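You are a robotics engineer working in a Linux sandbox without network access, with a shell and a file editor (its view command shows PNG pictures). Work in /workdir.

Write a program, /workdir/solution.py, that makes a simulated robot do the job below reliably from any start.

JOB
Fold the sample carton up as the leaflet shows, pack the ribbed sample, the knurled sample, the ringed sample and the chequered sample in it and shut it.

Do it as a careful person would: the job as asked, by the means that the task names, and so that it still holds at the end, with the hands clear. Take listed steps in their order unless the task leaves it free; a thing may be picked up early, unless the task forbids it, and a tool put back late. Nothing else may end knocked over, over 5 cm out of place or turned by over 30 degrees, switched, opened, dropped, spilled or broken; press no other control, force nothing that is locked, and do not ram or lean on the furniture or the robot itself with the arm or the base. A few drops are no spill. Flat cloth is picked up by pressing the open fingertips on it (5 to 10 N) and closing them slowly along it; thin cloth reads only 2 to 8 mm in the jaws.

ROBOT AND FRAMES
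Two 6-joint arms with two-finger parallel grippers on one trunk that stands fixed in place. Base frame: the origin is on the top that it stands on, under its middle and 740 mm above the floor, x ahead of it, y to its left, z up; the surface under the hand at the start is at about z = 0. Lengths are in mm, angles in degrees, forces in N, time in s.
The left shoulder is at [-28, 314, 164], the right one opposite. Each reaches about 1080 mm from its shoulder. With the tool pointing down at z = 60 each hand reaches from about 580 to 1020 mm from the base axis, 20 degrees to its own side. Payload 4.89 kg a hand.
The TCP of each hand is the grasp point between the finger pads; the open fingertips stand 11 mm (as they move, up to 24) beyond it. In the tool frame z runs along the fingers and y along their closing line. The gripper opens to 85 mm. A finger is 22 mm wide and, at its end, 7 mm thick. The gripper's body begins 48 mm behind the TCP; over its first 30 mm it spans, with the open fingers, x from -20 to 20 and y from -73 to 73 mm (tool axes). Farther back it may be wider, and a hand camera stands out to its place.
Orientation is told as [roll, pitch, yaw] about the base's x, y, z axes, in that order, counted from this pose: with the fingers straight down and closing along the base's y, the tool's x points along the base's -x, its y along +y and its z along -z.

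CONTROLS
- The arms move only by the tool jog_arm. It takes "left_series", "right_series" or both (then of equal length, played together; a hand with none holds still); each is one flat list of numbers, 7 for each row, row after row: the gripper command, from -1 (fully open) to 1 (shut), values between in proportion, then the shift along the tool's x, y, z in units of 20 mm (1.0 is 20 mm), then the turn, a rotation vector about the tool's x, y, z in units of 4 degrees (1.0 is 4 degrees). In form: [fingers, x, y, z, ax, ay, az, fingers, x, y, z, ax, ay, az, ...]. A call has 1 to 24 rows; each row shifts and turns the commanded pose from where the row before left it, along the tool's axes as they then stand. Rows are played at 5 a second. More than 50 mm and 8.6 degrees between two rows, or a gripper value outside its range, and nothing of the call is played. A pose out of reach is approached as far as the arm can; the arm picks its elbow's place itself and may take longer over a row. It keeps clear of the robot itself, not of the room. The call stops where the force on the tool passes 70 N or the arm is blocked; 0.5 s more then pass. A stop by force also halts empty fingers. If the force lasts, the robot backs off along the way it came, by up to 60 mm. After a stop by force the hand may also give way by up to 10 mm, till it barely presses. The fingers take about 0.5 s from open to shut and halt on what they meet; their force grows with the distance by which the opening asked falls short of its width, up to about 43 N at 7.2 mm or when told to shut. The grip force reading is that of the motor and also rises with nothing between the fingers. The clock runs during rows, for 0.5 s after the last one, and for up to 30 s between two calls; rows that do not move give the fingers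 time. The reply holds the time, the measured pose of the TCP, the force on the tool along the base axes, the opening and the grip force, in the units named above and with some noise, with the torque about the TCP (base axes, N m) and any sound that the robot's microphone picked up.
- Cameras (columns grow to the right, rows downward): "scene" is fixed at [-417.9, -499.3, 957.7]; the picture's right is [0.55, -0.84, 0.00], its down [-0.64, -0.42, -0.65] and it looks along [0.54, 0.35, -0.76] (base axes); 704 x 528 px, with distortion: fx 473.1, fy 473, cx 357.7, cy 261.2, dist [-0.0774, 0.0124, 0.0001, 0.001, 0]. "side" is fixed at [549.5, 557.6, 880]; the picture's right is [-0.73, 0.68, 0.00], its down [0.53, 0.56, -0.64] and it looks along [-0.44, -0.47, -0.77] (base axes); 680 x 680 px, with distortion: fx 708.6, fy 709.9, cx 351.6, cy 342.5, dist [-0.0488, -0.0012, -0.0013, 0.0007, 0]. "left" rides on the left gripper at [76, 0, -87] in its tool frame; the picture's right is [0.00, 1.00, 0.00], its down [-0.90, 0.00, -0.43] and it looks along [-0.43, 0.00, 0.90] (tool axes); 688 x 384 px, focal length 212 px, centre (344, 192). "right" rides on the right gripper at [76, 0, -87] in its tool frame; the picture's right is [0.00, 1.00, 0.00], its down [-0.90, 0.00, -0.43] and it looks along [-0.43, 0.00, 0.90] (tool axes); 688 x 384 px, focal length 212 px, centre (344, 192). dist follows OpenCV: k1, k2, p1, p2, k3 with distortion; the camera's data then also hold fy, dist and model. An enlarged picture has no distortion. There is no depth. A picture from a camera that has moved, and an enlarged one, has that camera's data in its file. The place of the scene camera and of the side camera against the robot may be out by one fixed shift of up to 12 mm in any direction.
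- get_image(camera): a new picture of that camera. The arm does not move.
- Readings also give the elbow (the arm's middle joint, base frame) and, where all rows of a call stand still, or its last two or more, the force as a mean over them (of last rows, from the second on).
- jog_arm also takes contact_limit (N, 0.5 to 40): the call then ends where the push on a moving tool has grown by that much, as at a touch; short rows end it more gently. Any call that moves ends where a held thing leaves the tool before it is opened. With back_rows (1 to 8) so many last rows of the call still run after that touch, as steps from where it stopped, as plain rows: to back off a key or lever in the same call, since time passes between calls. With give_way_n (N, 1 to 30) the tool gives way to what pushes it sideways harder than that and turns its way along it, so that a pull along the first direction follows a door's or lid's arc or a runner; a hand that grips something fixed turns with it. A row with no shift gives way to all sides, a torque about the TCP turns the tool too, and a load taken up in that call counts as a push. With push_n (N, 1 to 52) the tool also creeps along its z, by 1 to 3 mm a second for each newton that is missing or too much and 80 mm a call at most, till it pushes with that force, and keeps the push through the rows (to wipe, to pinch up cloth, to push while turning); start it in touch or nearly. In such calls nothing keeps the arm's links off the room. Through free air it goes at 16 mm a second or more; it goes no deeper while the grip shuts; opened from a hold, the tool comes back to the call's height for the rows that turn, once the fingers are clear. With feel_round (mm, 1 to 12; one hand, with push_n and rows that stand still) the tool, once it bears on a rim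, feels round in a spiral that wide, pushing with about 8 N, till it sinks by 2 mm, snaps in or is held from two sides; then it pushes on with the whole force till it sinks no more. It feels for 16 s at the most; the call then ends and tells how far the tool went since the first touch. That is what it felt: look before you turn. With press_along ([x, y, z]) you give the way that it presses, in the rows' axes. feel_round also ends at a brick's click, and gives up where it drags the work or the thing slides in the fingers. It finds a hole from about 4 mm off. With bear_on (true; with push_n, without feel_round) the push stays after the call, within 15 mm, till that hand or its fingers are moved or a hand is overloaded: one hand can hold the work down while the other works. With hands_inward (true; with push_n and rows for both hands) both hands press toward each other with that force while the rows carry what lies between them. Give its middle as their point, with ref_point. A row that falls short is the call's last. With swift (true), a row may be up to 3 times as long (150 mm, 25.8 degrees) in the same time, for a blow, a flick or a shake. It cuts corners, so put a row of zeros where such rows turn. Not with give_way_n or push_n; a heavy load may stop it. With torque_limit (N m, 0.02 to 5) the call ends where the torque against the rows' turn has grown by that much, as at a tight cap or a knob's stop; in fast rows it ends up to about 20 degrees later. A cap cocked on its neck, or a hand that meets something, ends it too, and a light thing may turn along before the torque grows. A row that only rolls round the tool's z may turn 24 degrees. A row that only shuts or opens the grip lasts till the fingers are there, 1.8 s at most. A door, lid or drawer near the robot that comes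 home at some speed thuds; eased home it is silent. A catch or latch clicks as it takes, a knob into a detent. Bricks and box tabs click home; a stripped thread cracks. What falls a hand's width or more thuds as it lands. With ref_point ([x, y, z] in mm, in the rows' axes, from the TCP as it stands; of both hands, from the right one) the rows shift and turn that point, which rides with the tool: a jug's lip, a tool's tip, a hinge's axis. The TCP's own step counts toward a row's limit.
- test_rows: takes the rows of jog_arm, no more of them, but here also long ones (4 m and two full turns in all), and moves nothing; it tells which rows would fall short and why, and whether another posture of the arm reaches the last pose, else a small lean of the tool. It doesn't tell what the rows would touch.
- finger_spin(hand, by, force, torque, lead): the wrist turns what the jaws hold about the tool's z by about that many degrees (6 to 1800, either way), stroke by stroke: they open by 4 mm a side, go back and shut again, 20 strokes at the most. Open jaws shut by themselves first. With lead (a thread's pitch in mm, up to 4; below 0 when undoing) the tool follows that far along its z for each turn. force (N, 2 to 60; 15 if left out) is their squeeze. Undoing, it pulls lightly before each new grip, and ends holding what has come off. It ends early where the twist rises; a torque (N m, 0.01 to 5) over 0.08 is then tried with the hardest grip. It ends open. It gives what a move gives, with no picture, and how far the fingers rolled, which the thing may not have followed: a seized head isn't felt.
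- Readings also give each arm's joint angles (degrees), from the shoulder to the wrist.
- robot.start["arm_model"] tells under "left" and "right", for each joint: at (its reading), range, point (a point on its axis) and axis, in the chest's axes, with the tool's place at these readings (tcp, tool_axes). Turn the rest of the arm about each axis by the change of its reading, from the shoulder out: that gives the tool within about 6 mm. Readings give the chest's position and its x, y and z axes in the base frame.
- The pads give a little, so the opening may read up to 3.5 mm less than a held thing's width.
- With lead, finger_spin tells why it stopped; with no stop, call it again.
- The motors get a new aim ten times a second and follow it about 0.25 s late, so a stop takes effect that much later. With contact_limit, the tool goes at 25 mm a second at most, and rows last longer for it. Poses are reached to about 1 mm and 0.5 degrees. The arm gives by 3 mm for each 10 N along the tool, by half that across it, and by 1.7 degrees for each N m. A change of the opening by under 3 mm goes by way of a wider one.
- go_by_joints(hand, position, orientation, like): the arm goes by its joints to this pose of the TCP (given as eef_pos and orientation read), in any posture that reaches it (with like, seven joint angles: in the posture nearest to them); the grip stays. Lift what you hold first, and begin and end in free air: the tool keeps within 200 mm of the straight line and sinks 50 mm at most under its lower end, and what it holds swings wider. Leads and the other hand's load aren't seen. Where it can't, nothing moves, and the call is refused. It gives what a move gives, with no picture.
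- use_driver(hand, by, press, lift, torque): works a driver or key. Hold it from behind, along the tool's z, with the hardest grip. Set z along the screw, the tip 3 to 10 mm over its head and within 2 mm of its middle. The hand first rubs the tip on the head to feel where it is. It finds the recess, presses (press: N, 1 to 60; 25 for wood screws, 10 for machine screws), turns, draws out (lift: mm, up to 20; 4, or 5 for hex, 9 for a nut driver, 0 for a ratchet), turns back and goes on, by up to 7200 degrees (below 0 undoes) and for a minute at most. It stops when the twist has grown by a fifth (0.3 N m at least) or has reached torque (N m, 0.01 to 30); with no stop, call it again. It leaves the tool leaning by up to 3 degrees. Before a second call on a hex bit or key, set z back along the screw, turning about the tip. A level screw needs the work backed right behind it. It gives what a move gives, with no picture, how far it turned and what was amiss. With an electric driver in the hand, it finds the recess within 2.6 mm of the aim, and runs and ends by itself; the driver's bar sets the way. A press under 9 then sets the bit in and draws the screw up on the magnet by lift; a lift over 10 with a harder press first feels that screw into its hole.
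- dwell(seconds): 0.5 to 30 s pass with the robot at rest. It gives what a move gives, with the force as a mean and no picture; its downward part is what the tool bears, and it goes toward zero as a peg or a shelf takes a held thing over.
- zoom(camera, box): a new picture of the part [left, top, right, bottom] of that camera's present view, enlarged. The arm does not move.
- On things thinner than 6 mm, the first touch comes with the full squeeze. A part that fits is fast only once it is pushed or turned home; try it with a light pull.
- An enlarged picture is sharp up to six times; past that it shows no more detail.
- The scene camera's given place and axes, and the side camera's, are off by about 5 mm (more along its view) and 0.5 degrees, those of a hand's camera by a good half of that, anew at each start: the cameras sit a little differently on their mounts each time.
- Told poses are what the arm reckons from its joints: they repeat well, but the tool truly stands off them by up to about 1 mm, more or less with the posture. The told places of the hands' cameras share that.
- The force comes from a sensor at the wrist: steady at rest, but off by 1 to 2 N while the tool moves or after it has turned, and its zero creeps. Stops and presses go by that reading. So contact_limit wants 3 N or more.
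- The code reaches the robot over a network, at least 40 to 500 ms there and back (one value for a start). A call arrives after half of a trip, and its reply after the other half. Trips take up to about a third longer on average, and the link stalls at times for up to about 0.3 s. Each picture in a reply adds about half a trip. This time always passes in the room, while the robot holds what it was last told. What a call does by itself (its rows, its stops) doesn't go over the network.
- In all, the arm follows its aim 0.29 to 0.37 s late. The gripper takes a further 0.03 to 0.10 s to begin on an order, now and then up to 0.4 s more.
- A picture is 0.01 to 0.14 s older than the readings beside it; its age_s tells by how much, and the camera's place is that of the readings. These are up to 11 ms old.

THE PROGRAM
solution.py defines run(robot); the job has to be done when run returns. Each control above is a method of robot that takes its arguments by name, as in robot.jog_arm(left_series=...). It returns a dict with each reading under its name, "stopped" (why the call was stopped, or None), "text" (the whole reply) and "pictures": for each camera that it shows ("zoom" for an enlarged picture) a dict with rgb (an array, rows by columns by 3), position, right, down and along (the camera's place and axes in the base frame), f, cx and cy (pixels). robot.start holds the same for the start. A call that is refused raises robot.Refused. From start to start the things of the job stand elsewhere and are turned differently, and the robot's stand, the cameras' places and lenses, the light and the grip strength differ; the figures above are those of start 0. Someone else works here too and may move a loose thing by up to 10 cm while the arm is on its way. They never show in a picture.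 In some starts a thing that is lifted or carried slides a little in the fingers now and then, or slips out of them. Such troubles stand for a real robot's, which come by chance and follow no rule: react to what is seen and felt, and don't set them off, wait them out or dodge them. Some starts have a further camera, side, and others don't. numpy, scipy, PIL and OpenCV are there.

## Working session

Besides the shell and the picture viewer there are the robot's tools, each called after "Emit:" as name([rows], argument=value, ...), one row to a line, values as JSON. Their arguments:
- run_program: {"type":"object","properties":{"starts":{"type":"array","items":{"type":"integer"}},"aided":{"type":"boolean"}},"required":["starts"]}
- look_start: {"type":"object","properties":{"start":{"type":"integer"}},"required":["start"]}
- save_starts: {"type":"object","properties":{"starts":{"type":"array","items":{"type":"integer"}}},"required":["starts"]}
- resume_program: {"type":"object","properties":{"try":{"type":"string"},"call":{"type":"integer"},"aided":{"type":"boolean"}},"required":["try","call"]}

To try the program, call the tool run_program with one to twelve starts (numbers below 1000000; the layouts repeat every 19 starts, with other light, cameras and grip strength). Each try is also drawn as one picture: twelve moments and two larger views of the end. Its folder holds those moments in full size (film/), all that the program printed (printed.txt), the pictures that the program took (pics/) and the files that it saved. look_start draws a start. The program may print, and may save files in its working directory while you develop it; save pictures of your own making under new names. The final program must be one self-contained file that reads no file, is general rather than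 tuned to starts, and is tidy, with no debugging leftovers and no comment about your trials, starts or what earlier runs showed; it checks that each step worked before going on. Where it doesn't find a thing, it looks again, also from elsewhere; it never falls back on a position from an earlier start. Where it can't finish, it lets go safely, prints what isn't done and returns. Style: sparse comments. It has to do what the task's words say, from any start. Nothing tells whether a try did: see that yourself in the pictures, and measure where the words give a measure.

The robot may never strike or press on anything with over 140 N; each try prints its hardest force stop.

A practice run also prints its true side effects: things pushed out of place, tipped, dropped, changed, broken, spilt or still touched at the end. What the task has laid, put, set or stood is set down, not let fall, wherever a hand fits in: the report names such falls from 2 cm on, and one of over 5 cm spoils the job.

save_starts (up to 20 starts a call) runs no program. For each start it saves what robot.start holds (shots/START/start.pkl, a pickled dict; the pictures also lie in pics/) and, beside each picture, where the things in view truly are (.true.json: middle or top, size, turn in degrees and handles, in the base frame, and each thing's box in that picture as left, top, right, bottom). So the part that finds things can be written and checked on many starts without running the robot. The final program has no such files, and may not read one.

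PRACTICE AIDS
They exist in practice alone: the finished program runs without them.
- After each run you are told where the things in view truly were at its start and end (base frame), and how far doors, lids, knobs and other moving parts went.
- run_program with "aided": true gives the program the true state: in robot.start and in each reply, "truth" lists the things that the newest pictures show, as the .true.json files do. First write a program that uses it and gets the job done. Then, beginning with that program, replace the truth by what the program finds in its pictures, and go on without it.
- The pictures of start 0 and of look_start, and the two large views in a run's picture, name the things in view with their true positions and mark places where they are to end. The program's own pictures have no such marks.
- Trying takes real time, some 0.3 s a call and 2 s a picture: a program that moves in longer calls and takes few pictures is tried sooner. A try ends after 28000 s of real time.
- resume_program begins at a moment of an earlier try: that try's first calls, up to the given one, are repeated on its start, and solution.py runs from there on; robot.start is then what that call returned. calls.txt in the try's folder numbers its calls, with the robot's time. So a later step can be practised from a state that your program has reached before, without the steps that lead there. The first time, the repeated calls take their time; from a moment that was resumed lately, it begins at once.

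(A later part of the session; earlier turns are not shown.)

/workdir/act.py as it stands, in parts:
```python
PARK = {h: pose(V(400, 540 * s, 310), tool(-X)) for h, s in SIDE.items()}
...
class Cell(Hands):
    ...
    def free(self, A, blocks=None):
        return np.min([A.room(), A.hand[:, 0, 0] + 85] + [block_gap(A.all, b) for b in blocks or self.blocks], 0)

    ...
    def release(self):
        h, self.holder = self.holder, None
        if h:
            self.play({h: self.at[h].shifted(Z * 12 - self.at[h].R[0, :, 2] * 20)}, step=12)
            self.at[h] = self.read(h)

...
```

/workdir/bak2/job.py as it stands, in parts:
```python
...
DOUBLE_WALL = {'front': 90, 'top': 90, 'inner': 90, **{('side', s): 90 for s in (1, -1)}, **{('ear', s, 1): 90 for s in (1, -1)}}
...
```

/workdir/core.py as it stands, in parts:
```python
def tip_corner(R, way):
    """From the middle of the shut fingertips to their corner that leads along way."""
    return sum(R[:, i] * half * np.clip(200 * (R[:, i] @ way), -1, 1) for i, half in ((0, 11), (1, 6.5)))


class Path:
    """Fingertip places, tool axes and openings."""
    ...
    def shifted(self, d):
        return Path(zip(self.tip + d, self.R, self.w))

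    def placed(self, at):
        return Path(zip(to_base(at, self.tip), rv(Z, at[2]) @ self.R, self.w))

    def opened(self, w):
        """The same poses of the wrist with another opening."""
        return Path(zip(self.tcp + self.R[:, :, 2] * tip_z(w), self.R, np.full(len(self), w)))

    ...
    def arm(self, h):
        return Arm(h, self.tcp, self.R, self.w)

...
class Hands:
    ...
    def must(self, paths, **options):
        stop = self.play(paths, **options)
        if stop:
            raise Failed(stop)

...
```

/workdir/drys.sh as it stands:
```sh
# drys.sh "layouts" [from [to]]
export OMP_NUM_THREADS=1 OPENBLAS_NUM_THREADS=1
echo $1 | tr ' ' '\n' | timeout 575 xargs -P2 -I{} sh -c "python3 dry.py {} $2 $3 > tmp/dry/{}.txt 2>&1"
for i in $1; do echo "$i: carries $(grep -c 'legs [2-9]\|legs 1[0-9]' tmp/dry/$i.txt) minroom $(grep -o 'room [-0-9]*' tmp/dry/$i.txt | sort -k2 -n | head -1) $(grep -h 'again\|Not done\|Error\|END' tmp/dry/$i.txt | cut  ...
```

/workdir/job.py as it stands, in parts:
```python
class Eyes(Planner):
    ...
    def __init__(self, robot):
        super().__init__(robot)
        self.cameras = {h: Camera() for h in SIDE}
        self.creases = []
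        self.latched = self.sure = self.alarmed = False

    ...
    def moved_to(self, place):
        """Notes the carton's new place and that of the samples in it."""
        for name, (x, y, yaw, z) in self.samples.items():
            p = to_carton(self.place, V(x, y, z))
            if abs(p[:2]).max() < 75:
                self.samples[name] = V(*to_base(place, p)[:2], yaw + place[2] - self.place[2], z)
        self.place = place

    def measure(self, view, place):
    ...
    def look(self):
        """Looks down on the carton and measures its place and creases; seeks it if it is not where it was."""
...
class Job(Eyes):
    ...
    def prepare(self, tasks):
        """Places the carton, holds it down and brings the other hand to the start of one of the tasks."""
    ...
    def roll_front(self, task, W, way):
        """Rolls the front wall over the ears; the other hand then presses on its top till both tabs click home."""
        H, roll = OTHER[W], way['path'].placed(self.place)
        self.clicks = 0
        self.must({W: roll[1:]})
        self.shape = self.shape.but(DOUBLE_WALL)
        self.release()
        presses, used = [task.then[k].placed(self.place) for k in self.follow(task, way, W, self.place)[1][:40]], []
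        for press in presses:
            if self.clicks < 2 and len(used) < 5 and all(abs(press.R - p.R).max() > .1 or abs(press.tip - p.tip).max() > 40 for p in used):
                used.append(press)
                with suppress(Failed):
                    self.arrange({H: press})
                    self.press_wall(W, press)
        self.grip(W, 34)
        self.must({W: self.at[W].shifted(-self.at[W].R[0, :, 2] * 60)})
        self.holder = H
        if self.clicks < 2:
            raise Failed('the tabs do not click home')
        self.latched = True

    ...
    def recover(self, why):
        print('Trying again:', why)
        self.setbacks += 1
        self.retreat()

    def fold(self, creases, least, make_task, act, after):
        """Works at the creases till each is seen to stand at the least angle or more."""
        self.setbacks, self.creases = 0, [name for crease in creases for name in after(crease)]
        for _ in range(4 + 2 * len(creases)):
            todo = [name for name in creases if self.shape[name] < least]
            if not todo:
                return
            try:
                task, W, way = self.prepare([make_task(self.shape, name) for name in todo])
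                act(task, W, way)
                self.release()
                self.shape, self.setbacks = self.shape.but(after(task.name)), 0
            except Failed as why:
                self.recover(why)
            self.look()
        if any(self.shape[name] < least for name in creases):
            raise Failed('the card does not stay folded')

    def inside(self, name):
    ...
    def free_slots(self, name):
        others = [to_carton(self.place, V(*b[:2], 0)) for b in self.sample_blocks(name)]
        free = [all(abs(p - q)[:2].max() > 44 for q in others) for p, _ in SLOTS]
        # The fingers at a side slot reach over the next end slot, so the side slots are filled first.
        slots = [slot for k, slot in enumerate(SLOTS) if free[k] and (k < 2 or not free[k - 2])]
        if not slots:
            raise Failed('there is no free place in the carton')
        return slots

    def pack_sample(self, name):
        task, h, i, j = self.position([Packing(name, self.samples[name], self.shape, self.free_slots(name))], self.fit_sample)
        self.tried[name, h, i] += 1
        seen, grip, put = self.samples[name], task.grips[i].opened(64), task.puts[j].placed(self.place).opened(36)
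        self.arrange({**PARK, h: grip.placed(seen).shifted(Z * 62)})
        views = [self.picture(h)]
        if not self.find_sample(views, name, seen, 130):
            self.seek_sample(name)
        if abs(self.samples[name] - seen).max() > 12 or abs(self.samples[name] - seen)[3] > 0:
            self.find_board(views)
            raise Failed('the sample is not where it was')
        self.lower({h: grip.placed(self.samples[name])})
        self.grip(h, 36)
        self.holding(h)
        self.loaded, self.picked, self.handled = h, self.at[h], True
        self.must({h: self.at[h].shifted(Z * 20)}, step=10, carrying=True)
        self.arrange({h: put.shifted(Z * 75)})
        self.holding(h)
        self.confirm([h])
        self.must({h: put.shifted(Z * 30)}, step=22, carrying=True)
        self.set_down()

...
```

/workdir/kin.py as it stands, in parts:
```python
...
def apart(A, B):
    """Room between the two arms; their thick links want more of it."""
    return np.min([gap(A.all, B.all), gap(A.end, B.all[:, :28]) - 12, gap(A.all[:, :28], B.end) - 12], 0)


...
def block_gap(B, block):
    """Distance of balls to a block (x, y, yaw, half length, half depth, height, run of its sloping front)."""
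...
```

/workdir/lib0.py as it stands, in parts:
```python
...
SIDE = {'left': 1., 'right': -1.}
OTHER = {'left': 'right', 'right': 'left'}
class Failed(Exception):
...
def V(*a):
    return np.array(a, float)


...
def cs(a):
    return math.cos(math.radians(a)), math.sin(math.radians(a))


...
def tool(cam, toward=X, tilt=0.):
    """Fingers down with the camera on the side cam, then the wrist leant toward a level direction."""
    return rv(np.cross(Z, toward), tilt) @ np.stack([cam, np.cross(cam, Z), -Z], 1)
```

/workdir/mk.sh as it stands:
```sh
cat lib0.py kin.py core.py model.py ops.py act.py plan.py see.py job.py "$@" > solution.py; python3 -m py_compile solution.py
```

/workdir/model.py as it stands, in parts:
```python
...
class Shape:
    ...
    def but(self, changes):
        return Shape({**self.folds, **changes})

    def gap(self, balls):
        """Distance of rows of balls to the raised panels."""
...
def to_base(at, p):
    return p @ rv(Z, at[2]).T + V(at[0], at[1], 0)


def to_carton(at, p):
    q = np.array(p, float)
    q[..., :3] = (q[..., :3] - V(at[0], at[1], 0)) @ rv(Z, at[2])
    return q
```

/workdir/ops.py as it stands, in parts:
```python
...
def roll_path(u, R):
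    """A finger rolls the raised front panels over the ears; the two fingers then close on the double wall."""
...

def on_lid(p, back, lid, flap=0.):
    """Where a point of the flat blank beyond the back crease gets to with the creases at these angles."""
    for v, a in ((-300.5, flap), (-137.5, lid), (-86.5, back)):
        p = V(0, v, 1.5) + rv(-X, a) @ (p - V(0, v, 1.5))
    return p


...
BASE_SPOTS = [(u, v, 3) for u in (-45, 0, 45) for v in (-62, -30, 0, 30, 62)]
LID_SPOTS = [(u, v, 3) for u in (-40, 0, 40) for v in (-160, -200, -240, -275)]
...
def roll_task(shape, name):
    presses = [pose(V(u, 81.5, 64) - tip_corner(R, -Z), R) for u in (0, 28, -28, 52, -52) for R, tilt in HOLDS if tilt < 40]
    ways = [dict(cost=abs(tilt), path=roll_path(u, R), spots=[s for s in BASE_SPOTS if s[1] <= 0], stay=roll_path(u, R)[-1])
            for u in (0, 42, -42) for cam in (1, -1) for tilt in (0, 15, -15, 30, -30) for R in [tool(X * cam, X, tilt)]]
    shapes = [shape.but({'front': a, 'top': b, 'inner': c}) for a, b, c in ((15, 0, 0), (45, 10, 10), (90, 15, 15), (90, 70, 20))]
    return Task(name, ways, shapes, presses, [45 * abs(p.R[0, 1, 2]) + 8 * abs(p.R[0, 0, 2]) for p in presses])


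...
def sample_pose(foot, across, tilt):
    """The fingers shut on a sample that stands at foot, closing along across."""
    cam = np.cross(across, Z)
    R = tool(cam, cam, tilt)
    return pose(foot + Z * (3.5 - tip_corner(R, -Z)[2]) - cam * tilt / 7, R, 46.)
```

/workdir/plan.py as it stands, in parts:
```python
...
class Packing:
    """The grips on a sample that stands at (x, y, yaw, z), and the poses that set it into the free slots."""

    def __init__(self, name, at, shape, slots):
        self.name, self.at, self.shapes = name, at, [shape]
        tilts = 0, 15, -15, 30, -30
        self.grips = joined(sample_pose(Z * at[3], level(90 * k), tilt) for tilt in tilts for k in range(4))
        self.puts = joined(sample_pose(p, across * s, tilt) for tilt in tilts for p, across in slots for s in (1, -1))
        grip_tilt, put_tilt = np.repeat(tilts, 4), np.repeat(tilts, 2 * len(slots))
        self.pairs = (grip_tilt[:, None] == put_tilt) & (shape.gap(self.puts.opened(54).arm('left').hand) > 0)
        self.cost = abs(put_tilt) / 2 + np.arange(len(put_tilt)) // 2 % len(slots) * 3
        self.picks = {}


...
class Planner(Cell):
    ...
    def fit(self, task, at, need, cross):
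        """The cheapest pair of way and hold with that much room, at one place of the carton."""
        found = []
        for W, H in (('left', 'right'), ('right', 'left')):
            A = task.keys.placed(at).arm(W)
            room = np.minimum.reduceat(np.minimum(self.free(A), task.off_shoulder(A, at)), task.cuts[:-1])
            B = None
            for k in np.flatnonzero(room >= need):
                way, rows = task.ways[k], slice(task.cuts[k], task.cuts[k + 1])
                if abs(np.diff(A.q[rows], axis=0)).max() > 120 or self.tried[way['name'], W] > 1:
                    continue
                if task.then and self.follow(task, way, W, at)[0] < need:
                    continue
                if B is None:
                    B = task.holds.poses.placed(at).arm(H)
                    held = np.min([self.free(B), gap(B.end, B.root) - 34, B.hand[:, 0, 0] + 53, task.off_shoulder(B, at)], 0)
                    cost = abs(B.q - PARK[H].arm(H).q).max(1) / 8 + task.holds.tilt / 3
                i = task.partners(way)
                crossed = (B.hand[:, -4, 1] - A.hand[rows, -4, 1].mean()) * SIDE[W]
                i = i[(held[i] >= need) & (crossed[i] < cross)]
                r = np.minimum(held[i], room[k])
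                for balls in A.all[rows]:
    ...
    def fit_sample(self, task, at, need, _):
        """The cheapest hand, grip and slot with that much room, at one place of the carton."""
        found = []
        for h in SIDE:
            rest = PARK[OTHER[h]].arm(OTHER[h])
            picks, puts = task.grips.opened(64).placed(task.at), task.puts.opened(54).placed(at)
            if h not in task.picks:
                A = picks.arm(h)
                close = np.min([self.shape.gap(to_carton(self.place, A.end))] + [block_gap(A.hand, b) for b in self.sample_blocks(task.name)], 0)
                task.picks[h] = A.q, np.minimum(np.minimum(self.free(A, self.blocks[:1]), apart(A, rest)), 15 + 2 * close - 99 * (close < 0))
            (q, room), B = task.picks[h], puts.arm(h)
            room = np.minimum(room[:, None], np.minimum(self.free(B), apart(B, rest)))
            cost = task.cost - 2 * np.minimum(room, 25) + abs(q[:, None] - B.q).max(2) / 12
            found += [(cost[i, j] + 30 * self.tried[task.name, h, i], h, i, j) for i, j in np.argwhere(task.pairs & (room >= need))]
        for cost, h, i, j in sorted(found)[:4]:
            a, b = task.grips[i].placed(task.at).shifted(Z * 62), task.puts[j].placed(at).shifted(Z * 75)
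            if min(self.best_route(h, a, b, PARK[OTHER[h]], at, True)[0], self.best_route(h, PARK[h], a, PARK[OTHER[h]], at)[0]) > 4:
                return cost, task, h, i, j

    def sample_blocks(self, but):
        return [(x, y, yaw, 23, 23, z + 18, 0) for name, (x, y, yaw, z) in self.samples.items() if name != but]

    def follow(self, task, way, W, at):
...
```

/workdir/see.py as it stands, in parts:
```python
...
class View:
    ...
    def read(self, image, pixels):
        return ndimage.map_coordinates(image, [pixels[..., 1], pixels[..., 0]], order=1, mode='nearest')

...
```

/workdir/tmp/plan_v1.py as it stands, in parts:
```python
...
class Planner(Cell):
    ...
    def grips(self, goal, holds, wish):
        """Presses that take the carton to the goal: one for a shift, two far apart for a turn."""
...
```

```bash
cd /workdir; python3 - <<'E'
def sub(f,a,b):
    s=open(f).read(); assert s.count(a)==1,(f,a,s.count(a)); open(f,'w').write(s.replace(a,b))
sub('plan.py','''    """The grips on a sample that stands at (x, y, yaw, z), and the poses that set it into the free slots."""

    def __init__(self, name, at, shape, slots):
        self.name, self.at, self.shapes = name, at, [shape]
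''','''    """The grips on a sample that stands at the height z, and the poses that set it into the free slots."""

    def __init__(self, name, z, shape, slots):
        self.name, self.shapes = name, [shape]
''')
sub('plan.py',"sample_pose(Z * at[3], level","sample_pose(Z * z, level")
sub('plan.py',"""len(slots) * 3
        self.picks = {}
""","""len(slots) * 3
""")
sub('plan.py','''        found = []
        for h in SIDE:
            rest = PARK[OTHER[h]].arm(OTHER[h])
            picks, puts = task.grips.opened(64).placed(task.at), task.puts.opened(54).placed(at)
            if h not in task.picks:
                A = picks.arm(h)
                close = np.min([self.shape.gap(to_carton(self.place, A.end))] + [block_gap(A.hand, b) for b in self.sample_blocks(task.name)], 0)
                task.picks[h] = A.q, np.minimum(np.minimum(self.free(A, self.blocks[:1]), apart(A, rest)), 15 + 2 * close - 99 * (close < 0))
            (q, room), B = task.picks[h], puts.arm(h)
            room = np.minimum(room[:, None], np.minimum(self.free(B), apart(B, rest)))
            cost = task.cost - 2 * np.minimum(room, 25) + abs(q[:, None] - B.q).max(2) / 12
''','''        found, samples = [], self.samples_with(at)
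        picks, puts = task.grips.opened(64).placed(samples.pop(task.name)), task.puts.opened(54).placed(at)
        others = [(x, y, yaw, 23, 23, z + 18, 0) for x, y, yaw, z in samples.values()]
        for h in SIDE:
            A, B, rest = picks.arm(h), puts.arm(h), PARK[OTHER[h]].arm(OTHER[h])
            close = np.min([self.shape.gap(to_carton(at, A.end))] + [block_gap(A.hand, b) for b in others], 0)
            room = np.min([self.free(A, self.blocks[:1]), apart(A, rest), 15 + 2 * close - 99 * (close < 0)], 0)
            room = np.minimum(room[:, None], np.minimum(self.free(B), apart(B, rest)))
            cost = task.cost - 2 * np.minimum(room, 25) + abs(A.q[:, None] - B.q).max(2) / 12
''')
sub('plan.py',"a, b = task.grips[i].placed(task.at).shifted(Z * 62), task.puts[j].placed(at).shifted(Z * 75)","a, b = picks[i].shifted(Z * 62), puts[j].shifted(Z * 75)")
sub('plan.py','''    def sample_blocks(self, but):
        return [(x, y, yaw, 23, 23, z + 18, 0) for name, (x, y, yaw, z) in self.samples.items() if name != but]
''','''    def samples_with(self, place):
        """Where the samples stand (x, y, yaw, z) once the carton, with those in it, is at this place."""
        samples = dict(self.samples)
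        for name, (x, y, yaw, z) in self.samples.items():
            p = to_carton(self.place, V(x, y, z))
            if abs(p[:2]).max() < 75:
                samples[name] = V(*to_base(place, p)[:2], yaw + place[2] - self.place[2], z)
        return samples
''')
sub('job.py','''        """Notes the carton's new place and that of the samples in it."""
        for name, (x, y, yaw, z) in self.samples.items():
            p = to_carton(self.place, V(x, y, z))
            if abs(p[:2]).max() < 75:
                self.samples[name] = V(*to_base(place, p)[:2], yaw + place[2] - self.place[2], z)
        self.place = place
''','''        self.samples, self.place = self.samples_with(place), place
''')
sub('job.py',"others = [to_carton(self.place, V(*b[:2], 0)) for b in self.sample_blocks(name)]","others = [to_carton(self.place, V(*at[:2], 0)) for other, at in self.samples.items() if other != name]")
sub('job.py',"Packing(name, self.samples[name], self.shape","Packing(name, self.samples[name][3], self.shape")
sub('job.py',"self.latched = self.sure = self.alarmed = False","self.latched = self.sure = self.alarmed = self.handled = False")
sub('job.py','''        self.clicks = 0
        self.must({W: roll[1:]})''','''        if self.shape['front'] < 75:
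            self.clicks = 0
        self.must({W: roll[1:]})''')
sub('job.py','''    def fold(self, creases, least, make_task, act, after):
        """Works at the creases till each is seen to stand at the least angle or more."""
        self.setbacks, self.creases = 0, [name for crease in creases for name in after(crease)]
        for _ in range(4 + 2 * len(creases)):
            todo = [name for name in creases if self.shape[name] < least]
            if not todo:
                return
            try:
                task, W, way = self.prepare([make_task(self.shape, name) for name in todo])
                act(task, W, way)
                self.release()
                self.shape, self.setbacks = self.shape.but(after(task.name)), 0
            except Failed as why:
                self.recover(why)
            self.look()
        if any(self.shape[name] < least for name in creases):
            raise Failed('the card does not stay folded')
''','''    def attempt(self, creases, make_task, act, after):
        """Works at the handiest of the creases and looks at what has come of it."""
        try:
            task, W, way = self.prepare([make_task(self.shape, name) for name in creases])
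            act(task, W, way)
            self.release()
            self.shape, self.setbacks = self.shape.but(after(task.name)), 0
        except Failed as why:
            self.recover(why)
        self.look()

    def fold(self, least, creases, make_task, act, after):
        """Works at the creases till each is seen to stand at the least angle or more."""
        self.setbacks, self.creases = 0, [name for crease in creases for name in after(crease)]
        for left in range(4 + 2 * len(creases), -1, -1):
            todo = [name for name in creases if self.shape[name] < least]
            if not todo:
                return
            if left:
                self.attempt(todo, make_task, act, after)
        raise Failed('the card does not stay folded')

    def double_wall(self):
        """A wall that stands though its tabs were not heard is pressed once more."""
        rolling = ['front'], roll_task, self.roll_front, lambda _: DOUBLE_WALL
        self.fold(82, *rolling)
        if not self.latched:
            self.attempt(*rolling)
            self.fold(82, *rolling)
        self.shape, self.latched = self.shape.but(DOUBLE_WALL), True
''')
s=open('job.py').read()
import re
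s=re.sub(r"self\.fold\((sides|ears|wings|\['\w+'\]), (\d+), ",r"self.fold(\2, \1, ",s)
s=s.replace("lambda: self.fold(82, ['front'], roll_task, self.roll_front, lambda _: DOUBLE_WALL),","self.double_wall,")
open('job.py','w').write(s)
sub('ops.py','''def on_lid(''','''def gather_path(u, R, front):
    """The open fingers straddle a rolled wall that has sprung back, push it upright and close on it."""
    steps = [(88.5 + 51.5 * cs(a)[0], max(3, 56 * cs(a)[1] - 11), 85) for a in np.linspace(min(front, 89), 89, 8)]
    steps = [(steps[0][0] + 12, z, 85) for z in (70, steps[0][1])] + steps
    steps += [(89.5, z, w) for z, w in ((46, 64), (46, 45), (42, 39), (33, 33), (26, 29), (20, 26), (19, 21), (19, 15))]
    return Path((V(u, v - w / 2, z - tip_corner(R, -Z)[2]), R, w) for v, z, w in steps + [(87.25, 19, 8.5)] * 4)


def on_lid(''')
sub('ops.py','''    ways = [dict(cost=abs(tilt), path=roll_path(u, R), spots=[s for s in BASE_SPOTS if s[1] <= 0], stay=roll_path(u, R)[-1])
            for u in (0, 42, -42) for cam in (1, -1) for tilt in (0, 15, -15, 30, -30) for R in [tool(X * cam, X, tilt)]]
    shapes = [shape.but({'front': a, 'top': b, 'inner': c}) for a, b, c in ((15, 0, 0), (45, 10, 10), (90, 15, 15), (90, 70, 20))]
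''','''    sprung = shape['front'] > 75 or shape['top'] + shape['inner'] > 85
    spots = [s for s in BASE_SPOTS + LID_SPOTS * sprung if s[1] <= 0]
    ways = [dict(cost=abs(tilt), path=path, spots=spots, stay=path[-1])
            for u in (0, 42, -42) for cam in (1, -1) for tilt in (0, 15, -15, 30, -30) for R in [tool(X * cam, X, tilt)]
            for path in [gather_path(u, R, shape['front']) if sprung else roll_path(u, R)]]
    stages = ((45, 50, 65), (90, 50, 65)) if sprung else ((15, 0, 0), (45, 10, 10), (90, 15, 15), (90, 70, 20))
    shapes = [shape.but({'front': a, 'top': b, 'inner': c}) for a, b, c in stages]
''')
E
grep -n "self.fold(" job.py | cut -c1-140; sh mk.sh dbg.py; sh drys.sh "7 1" 8
```

```text
343:        self.fold(82, *rolling)
346:            self.fold(82, *rolling)
418:            'fold up the sides': lambda: self.fold(80, sides, side_task, self.fold_panel, side_up),
419:            'turn in the ears': lambda: self.fold(68, ears, ear_task, self.fold_ear, lambda name: {name: 83}),
420:            'raise the front wall': lambda: self.fold(10, ['front'], stand_task, self.stand_front, lambda _: {'front': 16, 'top': 7, 'in
422:            'crease the flap': lambda: self.fold(42, ['flap'], flap_task, self.fold_panel, lambda name: {name: 53}),
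423:            'crease the wings': lambda: self.fold(86, wings, wing_task, self.fold_panel, lambda name: {name: 93}),
424:            'raise the back wall': lambda: self.fold(27, ['back'], lift_task, self.raise_lid, lambda name: {name: 38, 'lid': 0}),
426:            'shut the lid': lambda: self.fold(88, ['lid'], shut_task, self.shut_lid, lambda _: STANCES['lid'][1])}
7: carries 2 minroom room 10  1 END 872|
1: carries 1 minroom room 18  1 END 743|
```

Emit:
run_program(starts=[55,56,57,58,59,60,61,62,63,64,65,66], aided=true)

```text
start 55: the program ran to its end; ended at 637 s after 261 calls; force stops 0; side effects: none; picture: runs/062_start55/film.png
truly, at the start (base frame, mm): sample carton middle [66.0, 236.0, 2.0], turned -146.0 degrees; ribbed sample middle [186.0, -258.0, 16.0], turned -68.0 degrees; sample carton inside top [67.0, 234.0, 3.0], turned -146.0 degrees; knurled sample middle [257.0, -232.0, 16.0], turned -73.0 degrees; ringed sample middle [329.0, -207.0, 16.0], turned -68.0 degrees; chequered sample middle [400.0, -181.0, 16.0], turned -72.0 degrees; sample carton leaflet middle [465.0, 109.0, 133.0], turned -91.0 degrees; sample board middle [291.0, -220.0, 4.0], turned -70.0 degrees; sample carton left lid wing middle [270.0, 105.0, 2.0], turned to 0.0 degrees (shut 90.0, open 0.0)
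truly, at the end (base frame, mm): sample carton middle [145.0, 165.0, 2.0], turned 111.0 degrees; ribbed sample middle [186.0, -258.0, 16.0], turned -68.0 degrees; sample carton inside top [143.0, 165.0, 3.0], turned 111.0 degrees; knurled sample middle [257.0, -232.0, 16.0], turned -73.0 degrees; ringed sample middle [329.0, -207.0, 16.0], turned -68.0 degrees; chequered sample middle [400.0, -181.0, 16.0], turned -72.0 degrees; sample carton left back ear middle [84.0, 85.0, 28.0], turned to 86.5 degrees (shut 90.0, open 0.0); sample carton left side middle [174.0, 88.0, 27.0], turned to 87.5 degrees (shut 90.0, open 0.0); sample carton right back ear middle [46.0, 186.0, 28.0], turned to 86.4 degrees (shut 90.0, open 0.0); sample carton back wall middle [40.0, 126.0, 2.0], turned to -0.0 degrees (shut 90.0, open 0.0); sample carton left front ear middle [243.0, 145.0, 28.0], turned to 86.3 degrees (shut 90.0, open 0.0); sample carton right side middle [116.0, 243.0, 27.0], turned to 87.5 degrees (shut 90.0, open 0.0); sample carton left lid wing middle [-29.0, -4.0, 2.0], turned to 0.3 degrees (shut 90.0, open 0.0); sample carton lid middle [-60.0, 88.0, 2.0], turned to 0.0 degrees (shut 90.0, open 0.0); sample carton right front ear middle [206.0, 245.0, 28.0], turned to 85.5 degrees (shut 90.0, open 0.0); sample carton front wall middle [249.0, 205.0, 8.0], turned to 15.6 degrees (shut 90.0, open 0.0)
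truly, parts that move: sample carton left lid wing turns from 90 (shut) to 0 (open) degrees: 0 at the start, 0 to 0.4 on the way, 0.3 at the end; sample carton left back ear turns from 90 (shut) to 0 (open) degrees: 0 at the start, -27.9 to 156.1 on the way, 86.5 at the end; sample carton back wall turns from 90 (shut) to 0 (open) degrees: -0 at the start, -1 to 0.5 on the way, -0 at the end; sample carton left side turns from 90 (shut) to 0 (open) degrees: -0 at the start, -0 to 146.7 on the way, 87.5 at the end; sample carton lid turns from 90 (shut) to 0 (open) degrees: 0 at the start, -0.5 to 2 on the way, 0 at the end; sample carton right back ear turns from 90 (shut) to 0 (open) degrees: 0 at the start, -27.9 to 156.2 on the way, 86.4 at the end; sample carton right side turns from 90 (shut) to 0 (open) degrees: -0 at the start, -0 to 146.7 on the way, 87.5 at the end; sample carton right lid wing turns from 90 (shut) to 0 (open) degrees: 0 at the start, 0 to 0.7 on the way, 0.7 at the end
Not done: roll the front wall over; crease the flap; crease the wings; raise the back wall; pack the samples; shut the lid. Reason: can't multiply sequence by non-int of type 'numpy.bool'.
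   steps[title]()
    ~~~~~~~~~~~~^^
  File "solution.py", line 1637, in double_wall
    self.fold(82, *rolling)
    ~~~~~~~~~^^^^^^^^^^^^^^
  File "solution.py", line 1631, in fold
    self.attempt(todo, make_task, act, after)
    ~~~~~~~~~~~~^^^^^^^^^^^^^^^^^^^^^^^^^^^^^
  File "solution.py", line 1615, in attempt
    task, W, way = self.prepare([make_task(self.shape, name) for name in creases])
                                 ~~~~~~~~~^^^^^^^^^^^^^^^^^^
  File "solution.py", line 568, in roll_task
    spots = [s for s in BASE_SPOTS + LID_SPOTS * sprung if s[1] <= 0]
                                     ~~~~~~~~~~^~~~~~~~
TypeError: can't multiply sequence by non-int of type 'numpy.bool'

start 56: the program ran to its end; ended at 665 s after 290 calls; force stops 0; side effects: none; picture: runs/062_start56/film.png
truly, at the start (base frame, mm): sample carton middle [29.0, 201.0, 2.0], turned -169.0 degrees; ribbed sample middle [42.0, -215.0, 16.0], turned -103.0 degrees; sample carton inside top [29.0, 200.0, 3.0], turned -169.0 degrees; knurled sample middle [115.0, -235.0, 16.0], turned -108.0 degrees; ringed sample middle [188.0, -255.0, 16.0], turned -104.0 degrees; chequered sample middle [262.0, -276.0, 16.0], turned -107.0 degrees; sample carton leaflet middle [450.0, 109.0, 133.0], turned -78.0 degrees; sample carton left lid wing middle [166.0, 1.0, 2.0], turned to 0.0 degrees (shut 90.0, open 0.0); sample carton left back ear middle [155.0, 112.0, 2.0], turned to 0.0 degrees (shut 90.0, open 0.0)
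truly, at the end (base frame, mm): sample carton middle [107.0, 125.0, 2.0], turned 114.0 degrees; ribbed sample middle [42.0, -215.0, 16.0], turned -103.0 degrees; sample carton inside top [105.0, 124.0, 3.0], turned 114.0 degrees; knurled sample middle [115.0, -235.0, 16.0], turned -108.0 degrees; ringed sample middle [188.0, -255.0, 16.0], turned -104.0 degrees; chequered sample middle [262.0, -276.0, 16.0], turned -107.0 degrees; sample carton left side middle [141.0, 48.0, 27.0], turned to 84.7 degrees (shut 90.0, open 0.0); sample carton left back ear middle [50.0, 39.0, 30.0], turned to 83.6 degrees (shut 90.0, open 0.0); sample carton left front ear middle [209.0, 110.0, 30.0], turned to 82.3 degrees (shut 90.0, open 0.0); sample carton right back ear middle [7.0, 140.0, 29.0], turned to 85.9 degrees (shut 90.0, open 0.0); sample carton back wall middle [4.0, 79.0, 2.0], turned to 0.1 degrees (shut 90.0, open 0.0); sample carton right side middle [73.0, 201.0, 27.0], turned to 87.0 degrees (shut 90.0, open 0.0); sample carton right front ear middle [163.0, 208.0, 29.0], turned to 85.7 degrees (shut 90.0, open 0.0); sample carton front wall middle [208.0, 170.0, 9.0], turned to 16.5 degrees (shut 90.0, open 0.0); sample carton wall top middle [234.0, 181.0, 17.0], turned to 2.3 degrees (shut 90.0, open 0.0); sample carton inner wall middle [257.0, 191.0, 30.0], turned to 10.4 degrees (shut 90.0, open 0.0)
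truly, parts that move: sample carton left lid wing turns from 90 (shut) to 0 (open) degrees: 0 at the start, 0 to 0.3 on the way, 0.3 at the end; sample carton left back ear turns from 90 (shut) to 0 (open) degrees: 0 at the start, -16.5 to 152.3 on the way, 83.6 at the end; sample carton left side turns from 90 (shut) to 0 (open) degrees: -0 at the start, -0 to 142 on the way, 84.7 at the end; sample carton back wall turns from 90 (shut) to 0 (open) degrees: -0 at the start, -6.8 to 2 on the way, 0.1 at the end; sample carton right back ear turns from 90 (shut) to 0 (open) degrees: 0 at the start, -27.6 to 155.9 on the way, 85.9 at the end; sample carton lid turns from 90 (shut) to 0 (open) degrees: 0 at the start, -0.3 to 5.3 on the way, 0.3 at the end; sample carton right side turns from 90 (shut) to 0 (open) degrees: -0 at the start, -0 to 146.1 on the way, 87 at the end; sample carton right lid wing turns from 90 (shut) to 0 (open) degrees: 0 at the start, 0 to 0.7 on the way, 0.7 at the end
Not done: roll the front wall over; crease the flap; crease the wings; raise the back wall; pack the samples; shut the lid. Reason: can't multiply sequence by non-int of type 'numpy.bool'.
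   steps[title]()
    ~~~~~~~~~~~~^^
  File "solution.py", line 1637, in double_wall
    self.fold(82, *rolling)
    ~~~~~~~~~^^^^^^^^^^^^^^
  File "solution.py", line 1631, in fold
    self.attempt(todo, make_task, act, after)
    ~~~~~~~~~~~~^^^^^^^^^^^^^^^^^^^^^^^^^^^^^
  File "solution.py", line 1615, in attempt
    task, W, way = self.prepare([make_task(self.shape, name) for name in creases])
                                 ~~~~~~~~~^^^^^^^^^^^^^^^^^^
  File "solution.py", line 568, in roll_task
    spots = [s for s in BASE_SPOTS + LID_SPOTS * sprung if s[1] <= 0]
                                     ~~~~~~~~~~^~~~~~~~
TypeError: can't multiply sequence by non-int of type 'numpy.bool'

start 57: the program ran to its end; ended at 751 s after 313 calls; force stops 0; side effects: none; picture: runs/062_start57/film.png
truly, at the start (base frame, mm): sample carton middle [20.0, 165.0, 2.0], turned 165.0 degrees; ribbed sample middle [97.0, -279.0, 16.0], turned -62.0 degrees; sample carton inside top [20.0, 164.0, 3.0], turned 165.0 degrees; knurled sample middle [166.0, -247.0, 16.0], turned -67.0 degrees; ringed sample middle [235.0, -214.0, 16.0], turned -63.0 degrees; chequered sample middle [304.0, -182.0, 16.0], turned -67.0 degrees; sample carton leaflet middle [410.0, 187.0, 133.0], turned -100.0 degrees; sample board middle [199.0, -231.0, 4.0], turned -65.0 degrees
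truly, at the end (base frame, mm): sample carton middle [72.0, 192.0, 2.0], turned 91.0 degrees; ribbed sample middle [97.0, -279.0, 16.0], turned -62.0 degrees; sample carton inside top [70.0, 192.0, 3.0], turned 91.0 degrees; knurled sample middle [166.0, -247.0, 16.0], turned -67.0 degrees; ringed sample middle [235.0, -214.0, 16.0], turned -63.0 degrees; chequered sample middle [304.0, -182.0, 16.0], turned -67.0 degrees; sample carton left back ear middle [-13.0, 137.0, 28.0], turned to 85.1 degrees (shut 90.0, open 0.0); sample carton left side middle [73.0, 109.0, 27.0], turned to 87.7 degrees (shut 90.0, open 0.0); sample carton right back ear middle [-15.0, 246.0, 29.0], turned to 84.1 degrees (shut 90.0, open 0.0); sample carton back wall middle [-40.0, 191.0, 2.0], turned to 0.2 degrees (shut 90.0, open 0.0); sample carton left front ear middle [158.0, 139.0, 28.0], turned to 85.7 degrees (shut 90.0, open 0.0); sample carton right side middle [71.0, 275.0, 27.0], turned to 85.7 degrees (shut 90.0, open 0.0); sample carton left lid wing middle [-149.0, 93.0, 2.0], turned to 0.3 degrees (shut 90.0, open 0.0); sample carton lid middle [-147.0, 190.0, 1.0], turned to -0.3 degrees (shut 90.0, open 0.0); sample carton right front ear middle [158.0, 247.0, 29.0], turned to 84.6 degrees (shut 90.0, open 0.0); sample carton front wall middle [184.0, 193.0, 9.0], turned to 15.9 degrees (shut 90.0, open 0.0)
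truly, parts that move: sample carton left front ear turns from 90 (shut) to 0 (open) degrees: -0 at the start, -28.9 to 155.7 on the way, 85.7 at the end; sample carton left side turns from 90 (shut) to 0 (open) degrees: -0 at the start, -0 to 147 on the way, 87.7 at the end; sample carton left back ear turns from 90 (shut) to 0 (open) degrees: 0 at the start, -28.8 to 154 on the way, 85.1 at the end; sample carton back wall turns from 90 (shut) to 0 (open) degrees: -0 at the start, -1.1 to 0.3 on the way, 0.2 at the end; sample carton front wall turns from 90 (shut) to 0 (open) degrees: -0 at the start, -1.4 to 15.9 on the way, 15.9 at the end; sample carton left lid wing turns from 90 (shut) to 0 (open) degrees: 0 at the start, 0 to 0.3 on the way, 0.3 at the end; sample carton right side turns from 90 (shut) to 0 (open) degrees: -0 at the start, -0 to 145.8 on the way, 85.7 at the end; sample carton right back ear turns from 90 (shut) to 0 (open) degrees: 0 at the start, -26.7 to 152.9 on the way, 84.1 at the end
Not done: roll the front wall over; crease the flap; crease the wings; raise the back wall; pack the samples; shut the lid. Reason: can't multiply sequence by non-int of type 'numpy.bool'.
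   steps[title]()
    ~~~~~~~~~~~~^^
  File "solution.py", line 1637, in double_wall
    self.fold(82, *rolling)
    ~~~~~~~~~^^^^^^^^^^^^^^
  File "solution.py", line 1631, in fold
    self.attempt(todo, make_task, act, after)
    ~~~~~~~~~~~~^^^^^^^^^^^^^^^^^^^^^^^^^^^^^
  File "solution.py", line 1615, in attempt
    task, W, way = self.prepare([make_task(self.shape, name) for name in creases])
                                 ~~~~~~~~~^^^^^^^^^^^^^^^^^^
  File "solution.py", line 568, in roll_task
    spots = [s for s in BASE_SPOTS + LID_SPOTS * sprung if s[1] <= 0]
                                     ~~~~~~~~~~^~~~~~~~
TypeError: can't multiply sequence by non-int of type 'numpy.bool'

start 58: the program ran to its end; ended at 428 s after 197 calls; force stops 0; side effects: none; picture: runs/062_start58/film.png
truly, at the start (base frame, mm): sample carton middle [167.0, 182.0, 2.0], turned 150.0 degrees; ribbed sample middle [180.0, -278.0, 16.0], turned -75.0 degrees; sample carton inside top [166.0, 180.0, 3.0], turned 150.0 degrees; knurled sample middle [254.0, -262.0, 16.0], turned -80.0 degrees; ringed sample middle [328.0, -246.0, 16.0], turned -76.0 degrees; chequered sample middle [403.0, -231.0, 16.0], turned -80.0 degrees; sample carton leaflet middle [478.0, 70.0, 133.0], turned -104.0 degrees; sample board middle [289.0, -255.0, 4.0], turned -78.0 degrees; sample carton left front ear middle [316.0, 227.0, 2.0], turned to -0.0 degrees (shut 90.0, open 0.0); sample carton left side middle [260.0, 129.0, 2.0], turned to -0.0 degrees (shut 90.0, open 0.0)
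truly, at the end (base frame, mm): sample carton middle [171.0, 170.0, 2.0], turned 107.0 degrees; ribbed sample middle [180.0, -278.0, 16.0], turned -75.0 degrees; sample carton inside top [170.0, 170.0, 3.0], turned 107.0 degrees; knurled sample middle [254.0, -262.0, 16.0], turned -80.0 degrees; ringed sample middle [328.0, -246.0, 16.0], turned -76.0 degrees; chequered sample middle [403.0, -231.0, 16.0], turned -80.0 degrees; sample carton left back ear middle [105.0, 94.0, 28.0], turned to 84.2 degrees (shut 90.0, open 0.0); sample carton left side middle [195.0, 91.0, 27.0], turned to 87.3 degrees (shut 90.0, open 0.0); sample carton right back ear middle [74.0, 198.0, 29.0], turned to 85.4 degrees (shut 90.0, open 0.0); sample carton back wall middle [64.0, 138.0, 2.0], turned to 0.1 degrees (shut 90.0, open 0.0); sample carton left front ear middle [268.0, 144.0, 28.0], turned to 86.0 degrees (shut 90.0, open 0.0); sample carton right side middle [147.0, 250.0, 27.0], turned to 85.9 degrees (shut 90.0, open 0.0); sample carton left lid wing middle [-14.0, 14.0, 2.0], turned to 0.3 degrees (shut 90.0, open 0.0); sample carton lid middle [-39.0, 107.0, 2.0], turned to -0.1 degrees (shut 90.0, open 0.0); sample carton right front ear middle [238.0, 247.0, 29.0], turned to 83.7 degrees (shut 90.0, open 0.0); sample carton front wall middle [278.0, 202.0, 9.0], turned to 15.9 degrees (shut 90.0, open 0.0)
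truly, parts that move: sample carton left front ear turns from 90 (shut) to 0 (open) degrees: -0 at the start, -27.9 to 156.5 on the way, 86 at the end; sample carton left side turns from 90 (shut) to 0 (open) degrees: -0 at the start, -0 to 146.6 on the way, 87.3 at the end; sample carton front wall turns from 90 (shut) to 0 (open) degrees: -0 at the start, -3.2 to 15.9 on the way, 15.9 at the end; sample carton wall top turns from 90 (shut) to 0 (open) degrees: -0 at the start, -0.4 to 10.4 on the way, 2 at the end; sample carton inner wall turns from 90 (shut) to 0 (open) degrees: -0 at the start, -0 to 22.4 on the way, 11.2 at the end; sample carton right side turns from 90 (shut) to 0 (open) degrees: -0 at the start, -0 to 146.5 on the way, 85.9 at the end; sample carton back wall turns from 90 (shut) to 0 (open) degrees: -0 at the start, -1.2 to 1.9 on the way, 0.1 at the end; sample carton right front ear turns from 90 (shut) to 0 (open) degrees: -0 at the start, -27.9 to 152.6 on the way, 83.7 at the end
Not done: roll the front wall over; crease the flap; crease the wings; raise the back wall; pack the samples; shut the lid. Reason: can't multiply sequence by non-int of type 'numpy.bool'.
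   steps[title]()
    ~~~~~~~~~~~~^^
  File "solution.py", line 1637, in double_wall
    self.fold(82, *rolling)
    ~~~~~~~~~^^^^^^^^^^^^^^
  File "solution.py", line 1631, in fold
    self.attempt(todo, make_task, act, after)
    ~~~~~~~~~~~~^^^^^^^^^^^^^^^^^^^^^^^^^^^^^
  File "solution.py", line 1615, in attempt
    task, W, way = self.prepare([make_task(self.shape, name) for name in creases])
                                 ~~~~~~~~~^^^^^^^^^^^^^^^^^^
  File "solution.py", line 568, in roll_task
    spots = [s for s in BASE_SPOTS + LID_SPOTS * sprung if s[1] <= 0]
                                     ~~~~~~~~~~^~~~~~~~
TypeError: can't multiply sequence by non-int of type 'numpy.bool'

start 59: the program ran to its end; ended at 542 s after 236 calls; force stops 0; side effects: none; picture: runs/062_start59/film.png
truly, at the start (base frame, mm): sample carton middle [72.0, 180.0, 2.0], turned 156.0 degrees; ribbed sample middle [386.0, -244.0, 16.0], turned 122.0 degrees; sample carton inside top [71.0, 178.0, 3.0], turned 156.0 degrees; knurled sample middle [319.0, -281.0, 16.0], turned 117.0 degrees; ringed sample middle [253.0, -319.0, 16.0], turned 122.0 degrees; chequered sample middle [187.0, -356.0, 16.0], turned 118.0 degrees; sample carton leaflet middle [449.0, 85.0, 133.0], turned -80.0 degrees; sample board middle [288.0, -299.0, 4.0], turned 120.0 degrees
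truly, at the end (base frame, mm): sample carton middle [106.0, 153.0, 2.0], turned 115.0 degrees; ribbed sample middle [386.0, -244.0, 16.0], turned 122.0 degrees; sample carton inside top [104.0, 153.0, 3.0], turned 115.0 degrees; knurled sample middle [319.0, -281.0, 16.0], turned 117.0 degrees; ringed sample middle [253.0, -319.0, 16.0], turned 122.0 degrees; chequered sample middle [187.0, -356.0, 16.0], turned 118.0 degrees; sample carton left back ear middle [51.0, 68.0, 28.0], turned to 84.8 degrees (shut 90.0, open 0.0); sample carton left side middle [141.0, 78.0, 27.0], turned to 87.8 degrees (shut 90.0, open 0.0); sample carton right back ear middle [5.0, 167.0, 29.0], turned to 84.7 degrees (shut 90.0, open 0.0); sample carton back wall middle [4.0, 106.0, 2.0], turned to 0.1 degrees (shut 90.0, open 0.0); sample carton left front ear middle [206.0, 141.0, 28.0], turned to 85.1 degrees (shut 90.0, open 0.0); sample carton right side middle [71.0, 228.0, 27.0], turned to 87.0 degrees (shut 90.0, open 0.0); sample carton left lid wing middle [-55.0, -28.0, 2.0], turned to 0.3 degrees (shut 90.0, open 0.0); sample carton lid middle [-93.0, 61.0, 2.0], turned to -0.2 degrees (shut 90.0, open 0.0); sample carton right front ear middle [162.0, 238.0, 29.0], turned to 83.9 degrees (shut 90.0, open 0.0); sample carton front wall middle [207.0, 200.0, 9.0], turned to 16.6 degrees (shut 90.0, open 0.0)
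truly, parts that move: sample carton left front ear turns from 90 (shut) to 0 (open) degrees: -0 at the start, -29.5 to 154.7 on the way, 85.1 at the end; sample carton left side turns from 90 (shut) to 0 (open) degrees: -0 at the start, -0 to 147.2 on the way, 87.8 at the end; sample carton front wall turns from 90 (shut) to 0 (open) degrees: -0 at the start, -0 to 16.6 on the way, 16.6 at the end; sample carton wall top turns from 90 (shut) to 0 (open) degrees: -0 at the start, -0 to 11.1 on the way, 2.2 at the end; sample carton inner wall turns from 90 (shut) to 0 (open) degrees: -0 at the start, -0 to 23 on the way, 11.3 at the end; sample carton back wall turns from 90 (shut) to 0 (open) degrees: -0 at the start, -1.2 to 2.4 on the way, 0.1 at the end; sample carton left back ear turns from 90 (shut) to 0 (open) degrees: 0 at the start, -29.4 to 153.6 on the way, 84.8 at the end; sample carton right side turns from 90 (shut) to 0 (open) degrees: -0 at the start, -0 to 146 on the way, 87 at the end
Not done: roll the front wall over; crease the flap; crease the wings; raise the back wall; pack the samples; shut the lid. Reason: can't multiply sequence by non-int of type 'numpy.bool'.
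   steps[title]()
    ~~~~~~~~~~~~^^
  File "solution.py", line 1637, in double_wall
    self.fold(82, *rolling)
    ~~~~~~~~~^^^^^^^^^^^^^^
  File "solution.py", line 1631, in fold
    self.attempt(todo, make_task, act, after)
    ~~~~~~~~~~~~^^^^^^^^^^^^^^^^^^^^^^^^^^^^^
  File "solution.py", line 1615, in attempt
    task, W, way = self.prepare([make_task(self.shape, name) for name in creases])
                                 ~~~~~~~~~^^^^^^^^^^^^^^^^^^
  File "solution.py", line 568, in roll_task
    spots = [s for s in BASE_SPOTS + LID_SPOTS * sprung if s[1] <= 0]
                                     ~~~~~~~~~~^~~~~~~~
TypeError: can't multiply sequence by non-int of type 'numpy.bool'

start 60: the program ran to its end; ended at 557 s after 237 calls; force stops 0; side effects: none; picture: runs/062_start60/film.png
truly, at the start (base frame, mm): sample carton middle [35.0, 168.0, 2.0], turned -176.0 degrees; ribbed sample middle [23.0, -245.0, 16.0], turned -97.0 degrees; sample carton inside top [35.0, 166.0, 3.0], turned -176.0 degrees; knurled sample middle [97.0, -258.0, 16.0], turned -102.0 degrees; ringed sample middle [172.0, -270.0, 16.0], turned -98.0 degrees; chequered sample middle [247.0, -283.0, 16.0], turned -101.0 degrees; sample carton leaflet middle [425.0, 103.0, 133.0], turned -81.0 degrees; sample carton left lid wing middle [146.0, -48.0, 2.0], turned to 0.0 degrees (shut 90.0, open 0.0); sample carton left back ear middle [149.0, 63.0, 2.0], turned to 0.0 degrees (shut 90.0, open 0.0)
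truly, at the end (base frame, mm): sample carton middle [92.0, 128.0, 2.0], turned 126.0 degrees; ribbed sample middle [23.0, -245.0, 16.0], turned -97.0 degrees; sample carton inside top [90.0, 127.0, 3.0], turned 126.0 degrees; knurled sample middle [97.0, -258.0, 16.0], turned -102.0 degrees; ringed sample middle [172.0, -270.0, 16.0], turned -98.0 degrees; chequered sample middle [247.0, -283.0, 16.0], turned -101.0 degrees; sample carton left back ear middle [55.0, 34.0, 28.0], turned to 85.5 degrees (shut 90.0, open 0.0); sample carton left side middle [140.0, 62.0, 27.0], turned to 87.4 degrees (shut 90.0, open 0.0); sample carton right back ear middle [-9.0, 122.0, 28.0], turned to 85.6 degrees (shut 90.0, open 0.0); sample carton back wall middle [1.0, 62.0, 2.0], turned to 0.1 degrees (shut 90.0, open 0.0); sample carton left front ear middle [192.0, 135.0, 28.0], turned to 85.9 degrees (shut 90.0, open 0.0); sample carton right side middle [43.0, 195.0, 27.0], turned to 87.5 degrees (shut 90.0, open 0.0); sample carton left lid wing middle [-31.0, -81.0, 2.0], turned to 0.4 degrees (shut 90.0, open 0.0); sample carton lid middle [-86.0, -1.0, 2.0], turned to -0.1 degrees (shut 90.0, open 0.0); sample carton right front ear middle [130.0, 222.0, 28.0], turned to 84.3 degrees (shut 90.0, open 0.0); sample carton front wall middle [182.0, 194.0, 8.0], turned to 15.6 degrees (shut 90.0, open 0.0)
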